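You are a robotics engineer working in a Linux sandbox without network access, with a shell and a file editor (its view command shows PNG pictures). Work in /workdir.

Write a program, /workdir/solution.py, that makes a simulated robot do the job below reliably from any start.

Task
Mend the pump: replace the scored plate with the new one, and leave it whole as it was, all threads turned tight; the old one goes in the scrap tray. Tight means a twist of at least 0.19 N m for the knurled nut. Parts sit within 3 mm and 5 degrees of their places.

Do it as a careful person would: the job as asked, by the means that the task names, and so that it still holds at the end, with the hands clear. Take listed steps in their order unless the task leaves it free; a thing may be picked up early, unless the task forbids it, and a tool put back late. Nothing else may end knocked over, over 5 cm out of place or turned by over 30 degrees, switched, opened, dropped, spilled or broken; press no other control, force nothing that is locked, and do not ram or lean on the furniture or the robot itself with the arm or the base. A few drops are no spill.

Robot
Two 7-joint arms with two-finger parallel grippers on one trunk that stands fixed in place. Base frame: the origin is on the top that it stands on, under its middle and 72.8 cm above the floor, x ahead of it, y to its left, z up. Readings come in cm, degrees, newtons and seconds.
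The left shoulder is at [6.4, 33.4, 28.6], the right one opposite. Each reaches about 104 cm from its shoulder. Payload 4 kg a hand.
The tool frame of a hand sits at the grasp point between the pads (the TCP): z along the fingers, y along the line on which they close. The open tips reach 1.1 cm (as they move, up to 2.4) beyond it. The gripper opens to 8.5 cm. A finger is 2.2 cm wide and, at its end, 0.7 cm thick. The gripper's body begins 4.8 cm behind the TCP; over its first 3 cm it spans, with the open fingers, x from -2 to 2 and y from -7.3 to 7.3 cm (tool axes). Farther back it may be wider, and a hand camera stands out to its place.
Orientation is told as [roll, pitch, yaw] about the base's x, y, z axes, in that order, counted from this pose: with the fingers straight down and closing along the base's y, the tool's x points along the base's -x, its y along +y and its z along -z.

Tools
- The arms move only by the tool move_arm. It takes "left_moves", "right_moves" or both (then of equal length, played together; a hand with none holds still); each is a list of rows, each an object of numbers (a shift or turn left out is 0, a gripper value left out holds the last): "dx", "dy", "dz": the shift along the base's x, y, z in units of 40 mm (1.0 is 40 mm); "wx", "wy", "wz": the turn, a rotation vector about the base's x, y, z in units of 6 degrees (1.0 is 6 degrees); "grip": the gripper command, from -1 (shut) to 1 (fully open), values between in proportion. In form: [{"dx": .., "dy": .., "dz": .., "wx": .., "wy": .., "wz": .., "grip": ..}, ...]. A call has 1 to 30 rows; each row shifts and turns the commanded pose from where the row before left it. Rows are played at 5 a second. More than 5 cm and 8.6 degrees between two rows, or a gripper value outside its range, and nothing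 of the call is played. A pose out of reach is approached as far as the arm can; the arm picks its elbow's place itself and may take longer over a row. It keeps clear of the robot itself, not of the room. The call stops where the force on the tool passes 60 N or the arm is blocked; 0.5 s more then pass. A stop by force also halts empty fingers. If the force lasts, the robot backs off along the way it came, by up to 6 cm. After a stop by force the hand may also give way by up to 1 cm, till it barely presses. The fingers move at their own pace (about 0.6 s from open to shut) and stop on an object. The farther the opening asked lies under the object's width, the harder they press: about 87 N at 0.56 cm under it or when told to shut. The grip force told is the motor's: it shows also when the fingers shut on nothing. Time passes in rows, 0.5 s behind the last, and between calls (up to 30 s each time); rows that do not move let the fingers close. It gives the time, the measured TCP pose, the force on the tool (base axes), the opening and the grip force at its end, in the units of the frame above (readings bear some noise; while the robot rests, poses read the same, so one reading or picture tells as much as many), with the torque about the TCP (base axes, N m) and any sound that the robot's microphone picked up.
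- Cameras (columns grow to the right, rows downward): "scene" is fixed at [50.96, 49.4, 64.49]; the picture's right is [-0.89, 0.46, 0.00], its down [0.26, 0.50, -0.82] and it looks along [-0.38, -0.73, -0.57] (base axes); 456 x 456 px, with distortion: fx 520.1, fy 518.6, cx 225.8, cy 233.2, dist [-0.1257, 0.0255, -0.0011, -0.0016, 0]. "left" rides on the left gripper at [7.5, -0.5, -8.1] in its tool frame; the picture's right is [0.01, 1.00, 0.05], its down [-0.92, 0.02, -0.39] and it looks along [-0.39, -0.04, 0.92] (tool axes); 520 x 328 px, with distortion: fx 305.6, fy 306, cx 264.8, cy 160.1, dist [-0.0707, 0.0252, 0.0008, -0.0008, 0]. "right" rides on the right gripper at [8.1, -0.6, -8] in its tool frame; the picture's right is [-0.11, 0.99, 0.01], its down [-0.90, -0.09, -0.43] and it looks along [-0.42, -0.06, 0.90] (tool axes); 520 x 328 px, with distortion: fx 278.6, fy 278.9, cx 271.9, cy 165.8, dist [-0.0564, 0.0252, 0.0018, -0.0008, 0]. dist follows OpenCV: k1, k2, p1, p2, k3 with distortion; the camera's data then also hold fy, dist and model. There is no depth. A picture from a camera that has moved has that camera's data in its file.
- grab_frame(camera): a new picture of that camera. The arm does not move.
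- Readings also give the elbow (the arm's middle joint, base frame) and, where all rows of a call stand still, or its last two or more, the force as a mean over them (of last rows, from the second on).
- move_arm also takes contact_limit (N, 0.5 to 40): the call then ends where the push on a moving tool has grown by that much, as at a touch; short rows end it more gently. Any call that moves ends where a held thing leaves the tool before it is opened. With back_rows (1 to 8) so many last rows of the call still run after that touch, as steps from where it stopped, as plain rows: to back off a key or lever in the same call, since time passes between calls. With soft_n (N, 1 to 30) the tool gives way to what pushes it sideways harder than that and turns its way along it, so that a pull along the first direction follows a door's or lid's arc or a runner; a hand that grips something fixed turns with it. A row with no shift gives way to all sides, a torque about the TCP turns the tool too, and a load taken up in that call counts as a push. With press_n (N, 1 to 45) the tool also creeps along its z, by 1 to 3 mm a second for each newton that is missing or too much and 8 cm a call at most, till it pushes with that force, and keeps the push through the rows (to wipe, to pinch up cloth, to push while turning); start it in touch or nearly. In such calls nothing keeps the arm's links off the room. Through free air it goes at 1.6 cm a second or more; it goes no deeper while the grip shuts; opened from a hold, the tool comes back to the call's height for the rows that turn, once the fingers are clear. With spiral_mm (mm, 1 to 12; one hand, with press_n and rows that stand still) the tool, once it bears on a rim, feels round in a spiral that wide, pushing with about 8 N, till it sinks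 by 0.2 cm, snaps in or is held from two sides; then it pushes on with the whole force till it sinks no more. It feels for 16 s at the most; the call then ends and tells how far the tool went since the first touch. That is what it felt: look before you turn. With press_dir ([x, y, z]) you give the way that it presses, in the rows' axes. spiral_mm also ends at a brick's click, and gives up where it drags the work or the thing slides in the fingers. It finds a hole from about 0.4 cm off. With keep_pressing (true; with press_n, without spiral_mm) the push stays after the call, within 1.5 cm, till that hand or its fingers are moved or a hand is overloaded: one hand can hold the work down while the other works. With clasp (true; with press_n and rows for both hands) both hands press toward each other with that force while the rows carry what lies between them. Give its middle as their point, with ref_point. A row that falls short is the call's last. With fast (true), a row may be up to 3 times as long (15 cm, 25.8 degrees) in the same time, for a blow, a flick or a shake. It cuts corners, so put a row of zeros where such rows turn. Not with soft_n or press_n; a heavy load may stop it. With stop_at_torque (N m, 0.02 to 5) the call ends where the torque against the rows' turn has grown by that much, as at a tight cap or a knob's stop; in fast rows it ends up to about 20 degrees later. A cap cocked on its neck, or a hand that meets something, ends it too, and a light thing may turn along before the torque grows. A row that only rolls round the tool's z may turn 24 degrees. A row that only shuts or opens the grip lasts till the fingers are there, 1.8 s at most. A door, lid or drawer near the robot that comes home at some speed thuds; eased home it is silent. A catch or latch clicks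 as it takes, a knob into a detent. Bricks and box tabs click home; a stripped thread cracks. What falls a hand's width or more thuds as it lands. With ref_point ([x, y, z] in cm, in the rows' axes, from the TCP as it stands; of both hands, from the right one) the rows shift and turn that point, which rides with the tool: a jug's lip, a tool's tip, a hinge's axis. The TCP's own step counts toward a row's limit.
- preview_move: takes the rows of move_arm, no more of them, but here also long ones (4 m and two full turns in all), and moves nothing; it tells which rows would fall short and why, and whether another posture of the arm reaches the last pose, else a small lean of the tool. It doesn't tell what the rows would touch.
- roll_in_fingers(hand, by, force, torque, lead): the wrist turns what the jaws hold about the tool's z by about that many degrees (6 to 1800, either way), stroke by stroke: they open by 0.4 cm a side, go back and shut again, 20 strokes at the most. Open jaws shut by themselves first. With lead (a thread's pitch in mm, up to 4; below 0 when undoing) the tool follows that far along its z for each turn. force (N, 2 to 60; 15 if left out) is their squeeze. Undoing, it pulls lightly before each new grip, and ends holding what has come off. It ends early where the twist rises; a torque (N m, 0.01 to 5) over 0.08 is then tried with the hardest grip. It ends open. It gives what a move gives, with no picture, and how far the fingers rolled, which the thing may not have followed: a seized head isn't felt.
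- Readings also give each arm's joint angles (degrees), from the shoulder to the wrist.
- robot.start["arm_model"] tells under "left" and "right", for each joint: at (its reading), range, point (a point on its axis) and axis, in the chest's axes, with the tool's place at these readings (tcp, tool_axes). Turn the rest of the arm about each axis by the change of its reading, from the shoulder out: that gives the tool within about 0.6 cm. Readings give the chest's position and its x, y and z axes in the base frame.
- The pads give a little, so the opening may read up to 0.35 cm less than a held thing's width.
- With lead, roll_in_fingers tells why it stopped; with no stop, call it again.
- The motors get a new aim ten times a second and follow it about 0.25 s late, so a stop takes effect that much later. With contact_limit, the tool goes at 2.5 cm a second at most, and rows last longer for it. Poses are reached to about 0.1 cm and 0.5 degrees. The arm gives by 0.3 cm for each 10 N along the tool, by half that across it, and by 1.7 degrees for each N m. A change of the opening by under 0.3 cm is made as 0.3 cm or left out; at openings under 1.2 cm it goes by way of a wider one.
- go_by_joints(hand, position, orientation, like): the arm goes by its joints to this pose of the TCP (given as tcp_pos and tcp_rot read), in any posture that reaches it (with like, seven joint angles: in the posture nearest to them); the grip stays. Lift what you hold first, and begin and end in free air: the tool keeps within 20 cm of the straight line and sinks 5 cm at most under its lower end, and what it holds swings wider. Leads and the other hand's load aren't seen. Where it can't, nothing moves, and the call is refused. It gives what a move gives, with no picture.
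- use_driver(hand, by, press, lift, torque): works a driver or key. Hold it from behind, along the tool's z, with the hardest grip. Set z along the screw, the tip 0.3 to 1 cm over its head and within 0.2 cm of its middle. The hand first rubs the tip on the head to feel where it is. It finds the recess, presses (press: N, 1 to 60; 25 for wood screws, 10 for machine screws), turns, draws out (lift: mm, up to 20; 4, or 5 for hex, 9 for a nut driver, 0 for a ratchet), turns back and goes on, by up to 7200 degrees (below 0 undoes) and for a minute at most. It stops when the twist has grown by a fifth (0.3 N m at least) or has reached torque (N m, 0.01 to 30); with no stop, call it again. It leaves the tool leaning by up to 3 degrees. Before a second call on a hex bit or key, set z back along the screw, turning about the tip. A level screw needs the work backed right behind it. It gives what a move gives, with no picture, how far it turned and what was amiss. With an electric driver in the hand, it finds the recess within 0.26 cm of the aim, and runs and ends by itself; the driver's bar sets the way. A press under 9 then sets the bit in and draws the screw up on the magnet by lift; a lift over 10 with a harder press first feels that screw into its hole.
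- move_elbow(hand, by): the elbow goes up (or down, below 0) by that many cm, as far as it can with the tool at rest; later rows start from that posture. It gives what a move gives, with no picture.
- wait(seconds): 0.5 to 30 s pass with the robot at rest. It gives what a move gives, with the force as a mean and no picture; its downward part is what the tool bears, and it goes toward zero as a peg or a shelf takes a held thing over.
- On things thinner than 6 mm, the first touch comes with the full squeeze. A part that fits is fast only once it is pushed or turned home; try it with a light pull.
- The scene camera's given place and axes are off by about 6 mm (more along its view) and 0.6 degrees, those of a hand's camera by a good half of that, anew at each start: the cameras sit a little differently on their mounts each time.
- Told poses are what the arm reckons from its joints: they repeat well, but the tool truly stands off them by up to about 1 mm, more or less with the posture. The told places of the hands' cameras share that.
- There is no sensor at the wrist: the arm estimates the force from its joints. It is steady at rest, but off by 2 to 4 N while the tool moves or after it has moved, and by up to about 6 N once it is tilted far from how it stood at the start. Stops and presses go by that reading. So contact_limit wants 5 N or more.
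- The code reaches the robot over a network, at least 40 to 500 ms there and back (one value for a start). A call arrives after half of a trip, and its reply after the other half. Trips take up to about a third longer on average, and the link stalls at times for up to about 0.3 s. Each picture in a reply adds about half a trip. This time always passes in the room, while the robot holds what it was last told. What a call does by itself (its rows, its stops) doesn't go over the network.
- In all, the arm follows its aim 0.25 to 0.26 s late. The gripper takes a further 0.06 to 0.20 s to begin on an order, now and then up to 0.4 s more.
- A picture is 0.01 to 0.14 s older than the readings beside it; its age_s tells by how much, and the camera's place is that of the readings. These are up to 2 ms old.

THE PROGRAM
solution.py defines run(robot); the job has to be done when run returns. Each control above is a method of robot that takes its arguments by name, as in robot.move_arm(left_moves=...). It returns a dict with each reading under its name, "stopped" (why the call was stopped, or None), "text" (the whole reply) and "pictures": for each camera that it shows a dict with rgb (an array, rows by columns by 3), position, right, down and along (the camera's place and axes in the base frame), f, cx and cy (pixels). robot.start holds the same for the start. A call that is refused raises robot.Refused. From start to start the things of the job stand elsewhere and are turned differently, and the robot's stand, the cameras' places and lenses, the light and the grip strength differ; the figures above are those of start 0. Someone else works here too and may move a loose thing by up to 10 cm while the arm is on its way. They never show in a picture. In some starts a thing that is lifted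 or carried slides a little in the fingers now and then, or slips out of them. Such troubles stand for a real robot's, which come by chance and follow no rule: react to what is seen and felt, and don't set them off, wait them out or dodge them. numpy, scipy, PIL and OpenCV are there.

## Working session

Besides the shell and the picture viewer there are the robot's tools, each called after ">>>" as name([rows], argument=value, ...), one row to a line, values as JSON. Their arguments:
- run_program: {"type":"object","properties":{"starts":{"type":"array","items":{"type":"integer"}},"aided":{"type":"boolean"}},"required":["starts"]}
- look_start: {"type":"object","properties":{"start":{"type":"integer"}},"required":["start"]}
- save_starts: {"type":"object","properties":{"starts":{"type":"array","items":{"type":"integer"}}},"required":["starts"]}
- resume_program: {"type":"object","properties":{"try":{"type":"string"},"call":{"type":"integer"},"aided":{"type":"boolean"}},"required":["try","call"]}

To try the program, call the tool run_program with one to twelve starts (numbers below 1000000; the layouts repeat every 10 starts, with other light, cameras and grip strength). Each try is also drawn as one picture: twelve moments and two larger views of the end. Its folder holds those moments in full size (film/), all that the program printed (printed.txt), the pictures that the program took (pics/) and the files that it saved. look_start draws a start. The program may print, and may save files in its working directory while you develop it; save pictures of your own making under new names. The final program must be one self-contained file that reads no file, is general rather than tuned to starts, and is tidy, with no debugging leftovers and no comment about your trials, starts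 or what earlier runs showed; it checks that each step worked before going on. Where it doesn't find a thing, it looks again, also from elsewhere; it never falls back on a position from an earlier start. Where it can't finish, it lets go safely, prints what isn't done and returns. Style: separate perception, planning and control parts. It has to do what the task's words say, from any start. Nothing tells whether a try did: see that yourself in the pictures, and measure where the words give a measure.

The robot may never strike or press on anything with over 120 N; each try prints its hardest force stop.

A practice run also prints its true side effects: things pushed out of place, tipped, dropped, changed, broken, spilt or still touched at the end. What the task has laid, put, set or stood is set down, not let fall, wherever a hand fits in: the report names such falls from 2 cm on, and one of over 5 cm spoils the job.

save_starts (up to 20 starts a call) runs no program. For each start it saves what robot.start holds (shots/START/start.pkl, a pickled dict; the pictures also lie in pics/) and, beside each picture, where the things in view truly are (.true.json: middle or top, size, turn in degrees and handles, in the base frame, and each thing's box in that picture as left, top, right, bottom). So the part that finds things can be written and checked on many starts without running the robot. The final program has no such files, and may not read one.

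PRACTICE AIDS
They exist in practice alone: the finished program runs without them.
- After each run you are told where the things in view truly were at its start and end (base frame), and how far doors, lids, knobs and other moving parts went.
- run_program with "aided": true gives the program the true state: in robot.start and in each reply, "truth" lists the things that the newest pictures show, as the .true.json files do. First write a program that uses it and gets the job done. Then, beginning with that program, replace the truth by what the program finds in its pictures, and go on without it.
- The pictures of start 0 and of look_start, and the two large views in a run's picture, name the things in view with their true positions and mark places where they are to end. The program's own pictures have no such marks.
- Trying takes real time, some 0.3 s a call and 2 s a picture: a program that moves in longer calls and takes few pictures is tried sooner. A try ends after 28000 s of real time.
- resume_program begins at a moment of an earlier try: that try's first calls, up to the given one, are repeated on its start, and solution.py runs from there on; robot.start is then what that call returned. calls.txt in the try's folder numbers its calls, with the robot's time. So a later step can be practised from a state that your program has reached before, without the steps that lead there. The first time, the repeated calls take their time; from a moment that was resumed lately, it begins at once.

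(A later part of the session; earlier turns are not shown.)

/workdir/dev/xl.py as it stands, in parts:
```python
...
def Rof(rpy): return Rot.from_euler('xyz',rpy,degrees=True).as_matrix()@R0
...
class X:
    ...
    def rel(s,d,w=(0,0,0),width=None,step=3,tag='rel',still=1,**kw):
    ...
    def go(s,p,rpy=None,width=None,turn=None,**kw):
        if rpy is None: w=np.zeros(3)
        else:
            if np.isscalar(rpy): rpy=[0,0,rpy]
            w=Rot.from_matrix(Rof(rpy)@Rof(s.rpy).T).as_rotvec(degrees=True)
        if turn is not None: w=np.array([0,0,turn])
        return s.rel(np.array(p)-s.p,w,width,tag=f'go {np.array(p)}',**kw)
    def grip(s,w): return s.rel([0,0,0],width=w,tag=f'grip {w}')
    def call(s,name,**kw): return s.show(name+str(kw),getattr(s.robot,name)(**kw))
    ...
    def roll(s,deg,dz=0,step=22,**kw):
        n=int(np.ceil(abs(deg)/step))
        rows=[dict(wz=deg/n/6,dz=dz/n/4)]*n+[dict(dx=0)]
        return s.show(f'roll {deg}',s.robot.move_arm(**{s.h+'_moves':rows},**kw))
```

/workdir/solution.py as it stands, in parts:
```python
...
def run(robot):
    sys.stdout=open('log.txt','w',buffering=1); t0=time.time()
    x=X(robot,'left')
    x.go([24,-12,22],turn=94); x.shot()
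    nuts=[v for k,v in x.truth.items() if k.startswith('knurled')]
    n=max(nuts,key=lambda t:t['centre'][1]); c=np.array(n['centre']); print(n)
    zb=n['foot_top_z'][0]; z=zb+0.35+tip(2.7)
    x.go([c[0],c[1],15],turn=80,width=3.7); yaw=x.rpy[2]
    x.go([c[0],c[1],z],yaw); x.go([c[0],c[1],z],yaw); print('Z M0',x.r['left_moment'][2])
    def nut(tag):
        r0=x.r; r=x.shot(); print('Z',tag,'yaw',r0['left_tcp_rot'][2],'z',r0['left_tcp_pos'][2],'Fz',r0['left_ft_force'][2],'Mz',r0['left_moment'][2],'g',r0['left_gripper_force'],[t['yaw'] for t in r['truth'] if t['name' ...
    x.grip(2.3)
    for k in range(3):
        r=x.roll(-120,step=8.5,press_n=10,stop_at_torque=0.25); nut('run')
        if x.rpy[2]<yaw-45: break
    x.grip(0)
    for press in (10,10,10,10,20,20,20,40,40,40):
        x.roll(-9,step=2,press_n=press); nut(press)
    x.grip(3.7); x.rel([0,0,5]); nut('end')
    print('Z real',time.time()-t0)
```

```bash
cd /workdir; for s in 0 20 30 40 60 90; do echo == $s; grep "^Z" runs/012_start$s/log.txt | cut -c3-140; done
```

```text
== 0
M0 -0.09
run yaw 53.9 z 9.63 Fz 8.5 Mz -0.13 g 49.9 [-179.0] 94.0  
10 yaw 45.2 z 9.62 Fz 11.5 Mz 0.0 g 85.5 [172.0] 94.0  
10 yaw 36.1 z 9.62 Fz 9.2 Mz 0.03 g 84.6 [163.0] 94.0  
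10 yaw 27.2 z 9.62 Fz 10.8 Mz 0.04 g 84.6 [154.0] 94.0  
10 yaw 18.0 z 9.61 Fz 10.1 Mz 0.09 g 84.2 [145.0] 94.0  
20 yaw 9.0 z 9.6 Fz 18.1 Mz 0.13 g 84.1 [136.0] 94.0  
20 yaw 0.1 z 9.6 Fz 21.3 Mz 0.04 g 84.3 [127.0] 94.0  
20 yaw -8.9 z 9.6 Fz 18.9 Mz -0.09 g 84.1 [118.0] 94.0  
40 yaw -17.9 z 9.58 Fz 42.2 Mz 0.04 g 84.4 [109.0] 94.0  
40 yaw -26.8 z 9.56 Fz 42.1 Mz 0.07 g 84.8 [100.0] 94.0  
40 yaw -35.7 z 9.55 Fz 39.7 Mz 0.08 g 84.0 [91.0] 94.0  
end yaw -35.7 z 12.41 Fz -2.3 Mz -0.02 g 0.1 [90.0] 94.0  
real 196.63598942756653
== 20
M0 0.04
run yaw 54.4 z 9.49 Fz 9.6 Mz -0.08 g 25.8 [179.0] 94.0  
10 yaw 45.2 z 9.49 Fz 10.0 Mz 0.11 g 44.5 [170.0] 94.0  
10 yaw 36.4 z 9.48 Fz 9.6 Mz 0.09 g 44.8 [161.0] 94.0  
10 yaw 27.4 z 9.48 Fz 10.6 Mz 0.15 g 44.7 [152.0] 94.0  
10 yaw 18.1 z 9.47 Fz 11.1 Mz 0.06 g 44.4 [143.0] 94.0  
20 yaw 9.1 z 9.43 Fz 19.7 Mz 0.16 g 44.6 [133.0] 94.0  
20 yaw 0.3 z 9.4 Fz 19.8 Mz 0.08 g 44.2 [124.0] 94.0  
20 yaw -8.9 z 9.29 Fz 19.6 Mz 0.24 g 43.7 [114.0] 94.0  
40 yaw -17.6 z 9.14 Fz 40.1 Mz 0.24 g 42.9 [105.0] 94.0  
40 yaw -26.3 z 9.13 Fz 40.2 Mz 0.31 g 43.4 [96.0] 94.0  
40 yaw -35.4 z 9.13 Fz 40.2 Mz 0.42 g 43.2 [87.0] 94.0  
end yaw -35.9 z 11.96 Fz -0.1 Mz -0.1 g 0.1 [87.0] 94.0  
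real 242.93180894851685
== 30
M0 0.04
run yaw 54.0 z 9.59 Fz 11.3 Mz 0.04 g 21.0 [-180.0] 94.0  
10 yaw 45.1 z 9.59 Fz 10.7 Mz 0.23 g 41.8 [171.0] 94.0  
10 yaw 36.3 z 9.59 Fz 9.8 Mz 0.17 g 41.3 [163.0] 94.0  
10 yaw 27.3 z 9.58 Fz 10.6 Mz 0.03 g 41.5 [154.0] 94.0  
10 yaw 18.4 z 9.58 Fz 11.7 Mz 0.2 g 41.3 [145.0] 94.0  
20 yaw 8.9 z 9.57 Fz 20.3 Mz 0.1 g 41.4 [135.0] 94.0  
20 yaw 0.4 z 9.56 Fz 18.5 Mz 0.04 g 41.0 [126.0] 94.0  
20 yaw -8.9 z 9.53 Fz 19.1 Mz 0.26 g 41.8 [117.0] 94.0  
40 yaw -17.5 z 9.17 Fz 39.9 Mz 0.35 g 40.1 [106.0] 94.0  
40 yaw -26.3 z 9.15 Fz 38.6 Mz 0.33 g 39.8 [97.0] 93.0  
40 yaw -35.3 z 9.15 Fz 41.4 Mz 0.38 g 39.9 [88.0] 93.0  
end yaw -35.8 z 11.94 Fz 2.0 Mz 0.07 g 0.1 [88.0] 93.0  
real 229.71155881881714
== 40
M0 -0.06
run yaw 53.8 z 9.58 Fz 9.3 Mz 0.04 g 52.6 [-179.0] 94.0  
10 yaw 45.1 z 9.57 Fz 9.5 Mz -0.04 g 93.3 [172.0] 94.0  
10 yaw 36.1 z 9.57 Fz 8.8 Mz 0.13 g 93.2 [163.0] 94.0  
10 yaw 26.9 z 9.57 Fz 10.9 Mz -0.01 g 92.7 [153.0] 94.0  
10 yaw 18.2 z 9.57 Fz 10.0 Mz 0.12 g 92.8 [145.0] 94.0  
20 yaw 9.0 z 9.55 Fz 19.9 Mz -0.04 g 93.0 [136.0] 94.0  
20 yaw 0.3 z 9.55 Fz 19.7 Mz -0.04 g 92.6 [127.0] 94.0  
20 yaw -8.9 z 9.55 Fz 19.7 Mz -0.07 g 92.9 [118.0] 94.0  
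40 yaw -17.8 z 9.57 Fz 41.4 Mz -0.05 g 93.2 [109.0] 94.0  
40 yaw -26.9 z 9.56 Fz 40.0 Mz 0.06 g 93.0 [99.0] 94.0  
40 yaw -35.8 z 9.55 Fz 38.9 Mz -0.09 g 93.1 [90.0] 94.0  
end yaw -36.0 z 12.01 Fz -2.1 Mz -0.06 g 0.5 [90.0] 94.0  
real 181.286874294281
== 60
M0 -0.07
run yaw 54.2 z 9.4 Fz 11.3 Mz 0.09 g 23.1 [178.0] 94.0  
10 yaw 45.0 z 9.4 Fz 11.6 Mz 0.07 g 47.4 [169.0] 94.0  
10 yaw 35.9 z 9.4 Fz 10.2 Mz -0.01 g 47.0 [160.0] 94.0  
10 yaw 27.1 z 9.39 Fz 10.9 Mz -0.01 g 46.8 [151.0] 94.0  
10 yaw 17.8 z 9.39 Fz 9.7 Mz 0.03 g 46.7 [142.0] 94.0  
20 yaw 9.2 z 9.24 Fz 18.5 Mz 0.01 g 46.3 [132.0] 94.0  
20 yaw 0.1 z 9.16 Fz 22.2 Mz 0.2 g 46.4 [123.0] 94.0  
20 yaw -9.1 z 9.15 Fz 20.9 Mz 0.12 g 46.6 [114.0] 94.0  
40 yaw -17.5 z 9.12 Fz 40.6 Mz 0.2 g 46.4 [105.0] 94.0  
40 yaw -26.6 z 9.12 Fz 41.7 Mz 0.25 g 46.8 [96.0] 94.0  
40 yaw -35.5 z 9.12 Fz 39.3 Mz 0.27 g 46.5 [87.0] 94.0  
end yaw -36.0 z 12.08 Fz 0.1 Mz -0.16 g 0.0 [87.0] 94.0  
real 281.9648208618164
== 90
M0 0.0
run yaw 54.3 z 9.6 Fz 10.0 Mz -0.02 g 51.7 [-179.0] 94.0  
10 yaw 45.4 z 9.6 Fz 10.0 Mz -0.04 g 92.2 [172.0] 94.0  
10 yaw 36.2 z 9.6 Fz 10.6 Mz -0.07 g 91.9 [163.0] 94.0  
10 yaw 27.6 z 9.59 Fz 9.5 Mz 0.02 g 92.0 [154.0] 94.0  
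10 yaw 18.4 z 9.57 Fz 9.1 Mz 0.0 g 92.6 [145.0] 94.0  
20 yaw 9.2 z 9.56 Fz 22.4 Mz -0.09 g 92.3 [135.0] 94.0  
20 yaw 0.5 z 9.56 Fz 19.9 Mz -0.04 g 92.2 [127.0] 94.0  
20 yaw -8.6 z 9.55 Fz 20.1 Mz -0.13 g 92.3 [117.0] 94.0  
40 yaw -17.6 z 9.54 Fz 39.5 Mz -0.12 g 92.2 [108.0] 94.0  
40 yaw -26.3 z 9.54 Fz 38.3 Mz 0.11 g 92.2 [99.0] 94.0  
40 yaw -35.5 z 9.52 Fz 41.1 Mz 0.06 g 92.2 [90.0] 94.0  
end yaw -35.8 z 12.26 Fz -0.5 Mz -0.13 g 0.1 [90.0] 94.0  
real 205.60233521461487
```

```bash
cd /workdir; grep -v "^Z\|^shot" runs/012_start40/log.txt | tail -14 | cut -c1-150; python3 - <<'EOF'
s=open('/workdir/solution.py').read()
a=s.index("    x.grip(2.3)"); b=s.index("    print('Z real'")
s=s[:a]+'''    x.grip(2.3); x.roll(-200,dz=-0.07,step=8.5); nut('free'); x.grip(3.7); x.roll(200,step=8.5); x.grip(2.3)
    r=x.roll(-240,step=8.5,press_n=10,stop_at_torque=0.25); nut('run')
    x.call('wait',seconds=0.5); nut('wait'); x.grip(3.7); nut('open'); x.rel([0,0,1]); nut('up1'); x.go([c[0],c[1],z]); x.grip(0); nut('shut')
    for press in (12,12,12,20,20,20,35,35):
        x.roll(-7,step=2,press_n=press); nut(press)
    x.grip(3.7); x.rel([0,0,10]); nut('end')
'''+s[b:]
open('/workdir/solution.py','w').write(s)
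EOF
```

```text
14.3 roll -120 [19.63, -17.01, 9.58] [0.4, -0.1, 53.8] F [-1.1, -0.2, 9.3] M [0.37, 0.01, 0.04] w 2.76 52.6  
15.8 grip 0 [19.63, -17.01, 9.58] [0.4, 0.0, 53.8] F [-1.5, 0.7, 10.0] M [0.54, 0.19, 0.04] w 2.76 93.4  
17.6 roll -9 [19.63, -17.01, 9.57] [0.4, 0.0, 45.1] F [-2.6, 2.2, 9.5] M [0.38, 0.1, -0.04] w 2.76 93.3  
19.6 roll -9 [19.62, -17.01, 9.57] [0.3, 0.0, 36.1] F [-4.2, 0.6, 8.8] M [0.57, -0.16, 0.13] w 2.72 93.2  
21.6 roll -9 [19.62, -17.0, 9.57] [0.3, 0.0, 26.9] F [-1.6, 3.5, 10.9] M [0.44, 0.18, -0.01] w 2.72 92.7  
23.6 roll -9 [19.61, -17.0, 9.57] [0.3, -0.1, 18.2] F [-2.7, 2.2, 10.0] M [0.41, -0.01, 0.12] w 2.72 92.8  
25.7 roll -9 [19.67, -17.14, 9.55] [0.3, -0.3, 9.0] F [-3.2, 3.6, 19.9] M [0.18, -0.13, -0.04] w 2.72 93.0  
27.7 roll -9 [19.67, -17.14, 9.55] [0.4, -0.3, 0.3] F [-4.2, 3.8, 19.7] M [0.35, -0.38, -0.04] w 2.72 92.6  
29.7 roll -9 [19.67, -17.13, 9.55] [0.4, -0.4, -8.9] F [-4.9, 4.3, 19.7] M [0.37, -0.35, -0.07] w 2.72 92.9  
31.8 roll -9 [19.76, -17.48, 9.57] [0.0, -0.8, -17.8] F [-2.2, 5.2, 41.4] M [0.35, -0.12, -0.05] w 2.72 93.2  
33.8 roll -9 [19.75, -17.56, 9.56] [-0.2, -1.3, -26.9] F [-3.2, 3.3, 40.0] M [0.66, -0.25, 0.06] w 2.72 93.0  
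35.8 roll -9 [19.77, -17.57, 9.55] [-0.5, -1.5, -35.8] F [-4.1, 3.0, 38.9] M [-0.15, -0.46, -0.09] w 2.72 93.1  
38.3 grip 3.7 [19.75, -17.49, 9.55] [-0.5, -1.4, -35.9] F [-1.8, -0.2, -1.6] M [0.04, -0.2, -0.12] w 3.68 0.0  
39.5 rel [19.68, -16.95, 12.01] [0.3, -0.3, -36.0] F [-1.8, -0.3, -2.1] M [0.01, -0.33, -0.06] w 3.72 0.5  
```

>>> run_program(starts=[0,20,40,60], aided=true)

```text
start 0: the program ran to its end; ended at 53 s after 41 calls; force stops 0; side effects: none; picture: runs/013_start0/film.png
truly, at the start (base frame, cm): new plate middle [12.1, 4.6, 1.0], turned 94.0 degrees; gear case middle [20.1, -22.9, 4.2], turned 94.0 degrees; idler gear middle [20.0, -21.4, 5.1], turned 112.0 degrees; seal plate middle [20.1, -22.9, 5.3], turned 94.0 degrees; pump cover middle [20.1, -22.9, 6.2], turned 94.0 degrees; shaft coupling middle [20.2, -24.3, 8.4], turned 94.0 degrees; knurled nut middle [20.5, -28.8, 7.7], turned 158.0 degrees; knurled nut middle [19.7, -16.9, 7.7], turned -59.0 degrees; scored plate middle [20.1, -22.9, 3.1], turned 94.0 degrees; scrap tray top [3.7, -57.5, -0.5], turned 59.0 degrees; pump base middle [20.1, -22.9, 3.7], turned 94.0 degrees
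truly, at the end (base frame, cm): new plate middle [12.1, 4.6, 1.0], turned 94.0 degrees; gear case middle [20.1, -22.8, 4.2], turned 94.0 degrees; drive gear middle [20.2, -24.3, 6.3], turned 94.0 degrees; idler gear middle [20.0, -21.3, 5.1], turned 112.0 degrees; seal plate middle [20.1, -22.8, 5.3], turned 94.0 degrees; pump cover middle [20.1, -22.8, 6.2], turned 94.0 degrees; shaft coupling middle [20.2, -24.3, 8.4], turned 94.0 degrees; knurled nut middle [20.5, -28.8, 7.7], turned 158.0 degrees; knurled nut middle [19.7, -16.9, 7.6], turned 54.0 degrees; scored plate middle [20.1, -22.8, 3.1], turned 94.0 degrees; pump base middle [20.1, -22.8, 3.7], turned 94.0 degrees; plate rest middle [10.6, 7.6, -0.1], turned 117.0 degrees; pump leaflet middle [-17.8, -22.9, 12.5], turned 88.0 degrees

start 20: the program ran to its end; ended at 58 s after 41 calls; force stops 0; side effects: none; picture: runs/013_start20/film.png
truly, at the start (base frame, cm): new plate middle [12.1, 4.7, 1.0], turned 94.0 degrees; gear case middle [20.1, -22.8, 4.2], turned 94.0 degrees; idler gear middle [20.0, -21.4, 5.1], turned 112.0 degrees; seal plate middle [20.1, -22.8, 5.3], turned 94.0 degrees; pump cover middle [20.1, -22.8, 6.2], turned 94.0 degrees; shaft coupling middle [20.2, -24.3, 8.4], turned 94.0 degrees; knurled nut middle [20.5, -28.8, 7.7], turned 158.0 degrees; knurled nut middle [19.7, -16.9, 7.7], turned -59.0 degrees; scored plate middle [20.1, -22.8, 3.1], turned 94.0 degrees; scrap tray top [3.8, -57.4, -0.5], turned 59.0 degrees
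truly, at the end (base frame, cm): new plate middle [12.1, 4.7, 1.0], turned 94.0 degrees; gear case middle [20.1, -22.9, 4.2], turned 94.0 degrees; drive gear middle [20.2, -24.3, 6.3], turned 94.0 degrees; idler gear middle [20.0, -21.4, 5.1], turned 112.0 degrees; seal plate middle [20.1, -22.9, 5.3], turned 94.0 degrees; pump cover middle [20.1, -22.9, 6.2], turned 94.0 degrees; shaft coupling middle [20.2, -24.3, 8.4], turned 94.0 degrees; knurled nut middle [20.5, -28.8, 7.7], turned 158.0 degrees; knurled nut middle [19.7, -16.9, 7.6], turned 58.0 degrees; scored plate middle [20.1, -22.9, 3.1], turned 94.0 degrees; scrap tray top [3.8, -57.4, -0.5], turned 59.0 degrees; pump base middle [20.1, -22.9, 3.7], turned 94.0 degrees; plate rest middle [10.6, 7.6, -0.1], turned 117.0 degrees; pump leaflet middle [-17.8, -22.9, 12.5], turned 88.0 degrees

start 40: the program ran to its end; ended at 50 s after 41 calls; force stops 0; side effects: none; picture: runs/013_start40/film.png
truly, at the start (base frame, cm): new plate middle [12.1, 4.6, 1.0], turned 94.0 degrees; gear case middle [20.1, -22.9, 4.2], turned 94.0 degrees; seal plate middle [20.1, -22.9, 5.3], turned 94.0 degrees; pump cover middle [20.1, -22.9, 6.2], turned 94.0 degrees; shaft coupling middle [20.2, -24.3, 8.4], turned 94.0 degrees; knurled nut middle [20.5, -28.8, 7.7], turned 158.0 degrees; knurled nut middle [19.7, -16.9, 7.7], turned -59.0 degrees; scored plate middle [20.1, -22.9, 3.1], turned 94.0 degrees; scrap tray top [3.7, -57.5, -0.5], turned 59.0 degrees
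truly, at the end (base frame, cm): new plate middle [12.1, 4.6, 1.0], turned 94.0 degrees; gear case middle [17.0, -23.0, 4.2], turned 60.0 degrees; drive gear middle [16.3, -24.3, 6.3], turned 60.0 degrees; idler gear middle [17.8, -21.7, 5.1], turned 78.0 degrees; seal plate middle [17.0, -23.0, 5.3], turned 60.0 degrees; pump cover middle [17.0, -23.0, 6.2], turned 60.0 degrees; shaft coupling middle [16.3, -24.3, 8.4], turned 60.0 degrees; knurled nut middle [14.0, -28.2, 7.7], turned 124.0 degrees; knurled nut middle [20.0, -17.8, 7.6], turned 23.0 degrees; scored plate middle [17.0, -23.0, 3.1], turned 60.0 degrees; scrap tray top [3.7, -57.5, -0.5], turned 59.0 degrees; pump base middle [17.0, -23.0, 3.7], turned 60.0 degrees; plate rest middle [10.6, 7.6, -0.1], turned 117.0 degrees; pump leaflet middle [-17.8, -22.9, 12.5], turned 88.0 degrees

start 60: the program ran to its end; ended at 51 s after 41 calls; force stops 0; side effects: none; picture: runs/013_start60/film.png
truly, at the start (base frame, cm): new plate middle [12.1, 4.6, 1.0], turned 94.0 degrees; gear case middle [20.1, -22.9, 4.2], turned 94.0 degrees; idler gear middle [20.0, -21.4, 5.1], turned 112.0 degrees; seal plate middle [20.1, -22.9, 5.3], turned 94.0 degrees; pump cover middle [20.1, -22.9, 6.2], turned 94.0 degrees; shaft coupling middle [20.2, -24.3, 8.4], turned 94.0 degrees; knurled nut middle [20.5, -28.8, 7.7], turned 158.0 degrees; knurled nut middle [19.7, -16.9, 7.7], turned -59.0 degrees; scored plate middle [20.1, -22.9, 3.1], turned 94.0 degrees; scrap tray top [3.7, -57.5, -0.5], turned 59.0 degrees; pump base middle [20.1, -22.9, 3.7], turned 94.0 degrees
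truly, at the end (base frame, cm): new plate middle [12.1, 4.6, 1.0], turned 94.0 degrees; gear case middle [20.1, -22.9, 4.2], turned 94.0 degrees; drive gear middle [20.2, -24.4, 6.3], turned 94.0 degrees; idler gear middle [20.0, -21.4, 5.1], turned 112.0 degrees; seal plate middle [20.1, -22.9, 5.3], turned 94.0 degrees; pump cover middle [20.1, -22.9, 6.2], turned 94.0 degrees; shaft coupling middle [20.2, -24.4, 8.4], turned 94.0 degrees; knurled nut middle [20.5, -28.8, 7.7], turned 158.0 degrees; knurled nut middle [19.7, -16.9, 7.6], turned 64.0 degrees; scored plate middle [20.1, -22.9, 3.1], turned 94.0 degrees; pump base middle [20.1, -22.9, 3.7], turned 94.0 degrees; plate rest middle [10.6, 7.6, -0.1], turned 117.0 degrees; pump leaflet middle [-17.8, -22.9, 12.5], turned 88.0 degrees
```

```bash
cd /workdir; for s in 0 20 40 60; do echo == $s; grep "^Z" runs/013_start$s/log.txt | cut -c3-140; done
```

```text
== 0
M0 -0.09
free yaw -26.1 z 9.6 Fz 1.3 Mz 0.04 g 49.8 [101.0] 94.0  
run yaw 157.4 z 9.57 Fz 0.7 Mz 0.06 g 45.9 [84.0] 94.0 : the torque grew by t 
wait yaw 157.6 z 9.57 Fz -1.1 Mz -0.14 g 46.0 [84.0] 94.0  
open yaw 157.6 z 9.56 Fz -1.2 Mz 0.03 g 0.3 [84.0] 94.0  
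up1 yaw 157.6 z 10.6 Fz -3.3 Mz -0.04 g 0.1 [84.0] 94.0  
shut yaw 157.6 z 9.61 Fz 2.7 Mz 0.24 g 86.6 [84.0] 94.0  
12 yaw 150.9 z 9.6 Fz 14.2 Mz 0.3 g 87.0 [77.0] 94.0  
12 yaw 144.1 z 9.59 Fz 13.1 Mz 0.07 g 86.5 [71.0] 94.0  
12 yaw 137.4 z 9.58 Fz 14.3 Mz 0.52 g 87.1 [64.0] 94.0  
20 yaw 130.9 z 9.57 Fz 21.0 Mz 0.69 g 86.5 [59.0] 94.0  
20 yaw 123.8 z 9.52 Fz 19.6 Mz 0.61 g 86.3 [57.0] 94.0  
20 yaw 116.5 z 9.47 Fz 19.6 Mz 0.57 g 86.3 [56.0] 94.0  
35 yaw 109.9 z 9.39 Fz 33.0 Mz 0.77 g 86.2 [56.0] 94.0  
35 yaw 102.7 z 9.27 Fz 35.7 Mz 0.62 g 86.9 [55.0] 94.0  
end yaw 101.5 z 17.38 Fz -1.4 Mz -0.06 g 0.1 [54.0] 94.0  
real 169.94172501564026
== 20
M0 0.04
free yaw -25.8 z 9.57 Fz 1.8 Mz 0.14 g 26.0 [101.0] 94.0  
run yaw 146.1 z 9.36 Fz 0.5 Mz -0.04 g 22.3 [90.0] 94.0 : the torque grew by t 
wait yaw 146.1 z 9.36 Fz 0.4 Mz 0.01 g 21.9 [90.0] 94.0  
open yaw 146.1 z 9.37 Fz 0.3 Mz 0.07 g 0.2 [90.0] 94.0  
up1 yaw 146.1 z 10.37 Fz -0.6 Mz -0.1 g 0.1 [90.0] 94.0  
shut yaw 146.1 z 9.63 Fz 2.1 Mz 0.28 g 45.7 [90.0] 94.0  
12 yaw 139.7 z 9.63 Fz 10.2 Mz 0.27 g 46.1 [83.0] 94.0  
12 yaw 132.7 z 9.61 Fz 12.3 Mz 0.42 g 45.7 [77.0] 94.0  
12 yaw 126.1 z 9.57 Fz 11.1 Mz 0.39 g 46.2 [74.0] 94.0  
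20 yaw 118.2 z 9.32 Fz 17.2 Mz 0.16 g 46.2 [74.0] 94.0  
20 yaw 111.5 z 9.16 Fz 19.5 Mz 0.19 g 45.6 [71.0] 94.0  
20 yaw 104.3 z 9.15 Fz 20.2 Mz 0.38 g 45.9 [65.0] 94.0  
35 yaw 97.8 z 9.13 Fz 35.3 Mz 0.23 g 45.9 [65.0] 94.0  
35 yaw 90.5 z 9.13 Fz 34.0 Mz 0.36 g 46.6 [58.0] 94.0  
end yaw 90.0 z 17.18 Fz -0.6 Mz -0.04 g 0.0 [58.0] 94.0  
real 237.28384041786194
== 40
M0 -0.06
free yaw -25.8 z 9.55 Fz -2.8 Mz 0.01 g 52.6 [101.0] 94.0  
run yaw 150.4 z 9.65 Fz -3.3 Mz -0.29 g 48.3 [78.0] 94.0 : the torque grew by t 
wait yaw 150.7 z 9.64 Fz -2.5 Mz 0.08 g 48.0 [78.0] 94.0  
open yaw 150.7 z 9.65 Fz -2.7 Mz -0.02 g 0.1 [78.0] 94.0  
up1 yaw 150.7 z 10.61 Fz -1.5 Mz -0.08 g 0.1 [78.0] 94.0  
shut yaw 150.6 z 9.67 Fz 3.7 Mz 0.11 g 95.4 [78.0] 94.0  
12 yaw 144.1 z 9.68 Fz 10.9 Mz -0.04 g 95.7 [71.0] 92.0  
12 yaw 137.1 z 9.67 Fz 12.3 Mz 0.38 g 95.3 [64.0] 89.0  
12 yaw 130.0 z 9.66 Fz 14.1 Mz 0.29 g 95.9 [57.0] 85.0  
20 yaw 123.2 z 9.65 Fz 19.4 Mz 0.02 g 96.2 [50.0] 80.0  
20 yaw 116.1 z 9.64 Fz 19.6 Mz 0.12 g 95.9 [43.0] 75.0  
20 yaw 109.1 z 9.62 Fz 20.5 Mz 0.41 g 96.1 [37.0] 69.0  
35 yaw 102.5 z 9.61 Fz 35.6 Mz 0.24 g 96.3 [30.0] 65.0  
35 yaw 95.4 z 9.6 Fz 33.6 Mz 0.41 g 95.6 [23.0] 60.0  
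end yaw 94.7 z 17.29 Fz -1.0 Mz -0.03 g 0.2 [23.0] 60.0  
real 158.00060606002808
== 60
M0 -0.07
free yaw -26.0 z 9.58 Fz -0.8 Mz 0.07 g 23.9 [101.0] 94.0  
run yaw 125.7 z 9.13 Fz 0.7 Mz 0.13 g 20.4 [72.0] 94.0 : the torque grew by t 
wait yaw 125.8 z 9.13 Fz 0.3 Mz 0.31 g 20.5 [72.0] 94.0  
open yaw 125.8 z 9.12 Fz 0.0 Mz 0.14 g 0.0 [72.0] 94.0  
up1 yaw 125.8 z 10.13 Fz -2.2 Mz -0.12 g 0.0 [72.0] 94.0  
shut yaw 125.9 z 9.66 Fz -0.4 Mz 0.24 g 48.7 [72.0] 94.0  
12 yaw 119.5 z 9.56 Fz 11.5 Mz 0.27 g 49.2 [71.0] 94.0  
12 yaw 112.2 z 9.47 Fz 11.7 Mz 0.23 g 48.8 [71.0] 94.0  
12 yaw 105.3 z 9.41 Fz 11.3 Mz 0.18 g 48.8 [71.0] 94.0  
20 yaw 98.2 z 9.24 Fz 18.5 Mz 0.27 g 48.9 [71.0] 94.0  
20 yaw 91.3 z 9.15 Fz 19.1 Mz 0.19 g 49.1 [67.0] 94.0  
20 yaw 84.3 z 9.15 Fz 18.9 Mz 0.31 g 48.8 [65.0] 94.0  
35 yaw 77.4 z 9.14 Fz 33.1 Mz 0.35 g 49.3 [65.0] 94.0  
35 yaw 70.7 z 9.15 Fz 36.3 Mz 0.54 g 49.1 [64.0] 94.0  
end yaw 69.8 z 17.1 Fz 2.5 Mz -0.15 g 0.0 [64.0] 94.0  
real 237.83860445022583
```

```bash
cd /workdir
python3 - <<'EOF'
import pickle,numpy as np,sys
sys.path.insert(0,'dev')
from xl import *
A=[]
for s in range(20):
    st=pickle.load(open(f'shots/{s}/start.pkl','rb'))
    o=[]
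    for h in ('left','right'):
        R=Rof(st[h+'_tcp_rot']); c=st['pictures'][h]; p=np.array(st[h+'_tcp_pos'])
        A.append([*R.T@(np.array(c['position'])-p),*R.T@c['along'],c['f'],*c['rgb'].shape[:2]]); o+=[p,np.array(st[h+'_tcp_rot'])]
    if s<10: print(s,*o,np.array(st['pictures']['scene']['position']),st['chest position'][2])
A=np.array(A); print(A.min(0),A.max(0),sep='\n')
print({k:v for k,v in st['arm_model']['left'].items()})
print([k for k in st])
EOF
```

```text
0 [45.67 -4.88 36.62] [0.  0.1 0. ] [ 40.99 -47.85  30.02] [ 0.  -0.1  0. ] [50.96 49.4  64.49] 28.59
1 [45.9  -2.99 36.3 ] [0. 0. 0.] [ 43.91 -50.23  28.79] [ 0.  -0.1 -0.1] [ 120.16 -129.64   77.88] 28.58
2 [45.24 -8.03 30.94] [0. 0. 0.] [ 40.42 -44.47  30.35] [ 0.  -0.1  0.1] [ 22.21 -84.02  87.69] 28.59Traceback (most recent call last):
  File "<stdin>", line 6, in <module>
FileNotFoundError: [Errno 2] No such file or directory: 'shots/3/start.pkl'
```

```bash
cd /workdir; python3 - <<'EOF'
import pickle,numpy as np,sys,os
sys.path.insert(0,'dev')
from xl import *
A=[]
for s in range(20):
    if not os.path.exists(f'shots/{s}/start.pkl'): continue
    st=pickle.load(open(f'shots/{s}/start.pkl','rb'))
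    o=[]
    for h in ('left','right'):
        R=Rof(st[h+'_tcp_rot']); c=st['pictures'][h]; p=np.array(st[h+'_tcp_pos'])
        A.append([*R.T@(np.array(c['position'])-p),*R.T@c['along'],c['f'],*c['rgb'].shape[:2]]); o+=[p,np.array(st[h+'_joint angles'])[[0,2,6]]]
    if 3<s<10 or s==13: print(s,*o,np.array(st['pictures']['scene']['position']),st['pictures']['scene']['rgb'].shape,st['pictures']['scene']['f'])
A=np.array(A); print(A.min(0),A.max(0),sep='\n')
print({k:v for k,v in st['arm_model']['left'].items()})
print([k for k in st])
EOF
```

```text
4 [45.63 -6.01 36.75] [ 44.3  -0.5 135.4] [ 40.72 -47.65  32.66] [  19.8   53.2 -145.1] [-9.95 -2.15 79.94] (456, 456, 3) 214.0
5 [45.72 -4.89 36.53] [ 43.9   0.9 136.9] [ 49.15 -51.93  32.68] [   3.5   44.3 -140.7] [ 40.39  -1.94 109.74] (456, 456, 3) 408.1
6 [45.82 -3.98 37.15] [ 42.6  -0.3 137.2] [ 38.   -52.73  30.72] [  -9.5   27.  -142.7] [ -8.06   2.99 101.26] (456, 456, 3) 371.1
7 [45.44 -6.85 38.81] [ 45.1  -0.2 134.8] [ 46.24 -47.91  36.05] [  18.1   57.9 -141.8] [52.75 49.58 64.19] (456, 456, 3) 390.9
8 [45.95 -1.04 37.42] [ 41.6   2.7 140.6] [ 47.4  -53.73  28.02] [  -0.4   40.4 -138.1] [-10.73  -4.02  80.11] (456, 456, 3) 266.6
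9 [48.68 46.23 30.63] [  25.    69.6 -135.5] [45.11 -8.67 30.31] [ 19.9 -17.8 142.3] [-71.49 -53.41  85.04] (456, 456, 3) 552.4
13 [45.13 53.1  27.29] [  -2.4   35.7 -140. ] [37.15  5.48 35.05] [ 54.1   5.7 131.1] [ 44.54 108.74  72.04] (456, 456, 3) 493.6
[  7.39  -0.6   -8.71  -0.5   -0.06   0.86 257.4  328.   520.  ]
[  8.58   0.57  -7.95  -0.35   0.07   0.94 352.1  328.   520.  ]
{'at': [123.38, -32.89, 76.53, 103.87, 32.04, 85.44, 127.81], 'range': [[-175.0, 175.0], [-126.0, 126.0], [-175.0, 175.0], [2.0, 145.0], [-175.0, 175.0], [-117.0, 117.0], [-175.0, 175.0]], 'point': [[6.0, 33.0, -12.83], [6.45, 32.7, 0.0], [13.27, 41.89, 17.67], [19.14, 51.08, 35.67], [31.49, 34.33, 34.37], [37.97, 25.99, 33.54], [37.98, 25.97, 16.8]], 'axis': [[0.0, 0.0, -1.0], [0.835, -0.5502, 0.0], [0.2988, 0.4535, 0.8397], [0.6438, 0.5537, -0.5281], [0.6123, -0.7867, -0.0784], [0.7892, 0.6141, 0.0009], [0.0014, -0.0003, -1.0]], 'slides': [False, False, False, False, False, False, False], 'tcp': [38.0, 25.97, 2.59], 'tool_axes': [[-1.0, -0.0014, -0.0014], [-0.0014, 1.0, -0.0003], [0.0014, -0.0003, -1.0]]}
['stopped', 'text', 'time', 'left_tcp_pos', 'left_tcp_rot', 'left_ft_force', 'left_moment', 'left_grip_width', 'left_gripper_force', 'left_joint angles', 'left_elbow', 'right_tcp_pos', 'right_tcp_rot', 'right_ft_force', 'right_moment', 'right_grip_width', 'right_gripper_force', 'right_joint angles', 'right_elbow', 'chest position', 'chest axes', 'pictures', 'arm_model']
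```

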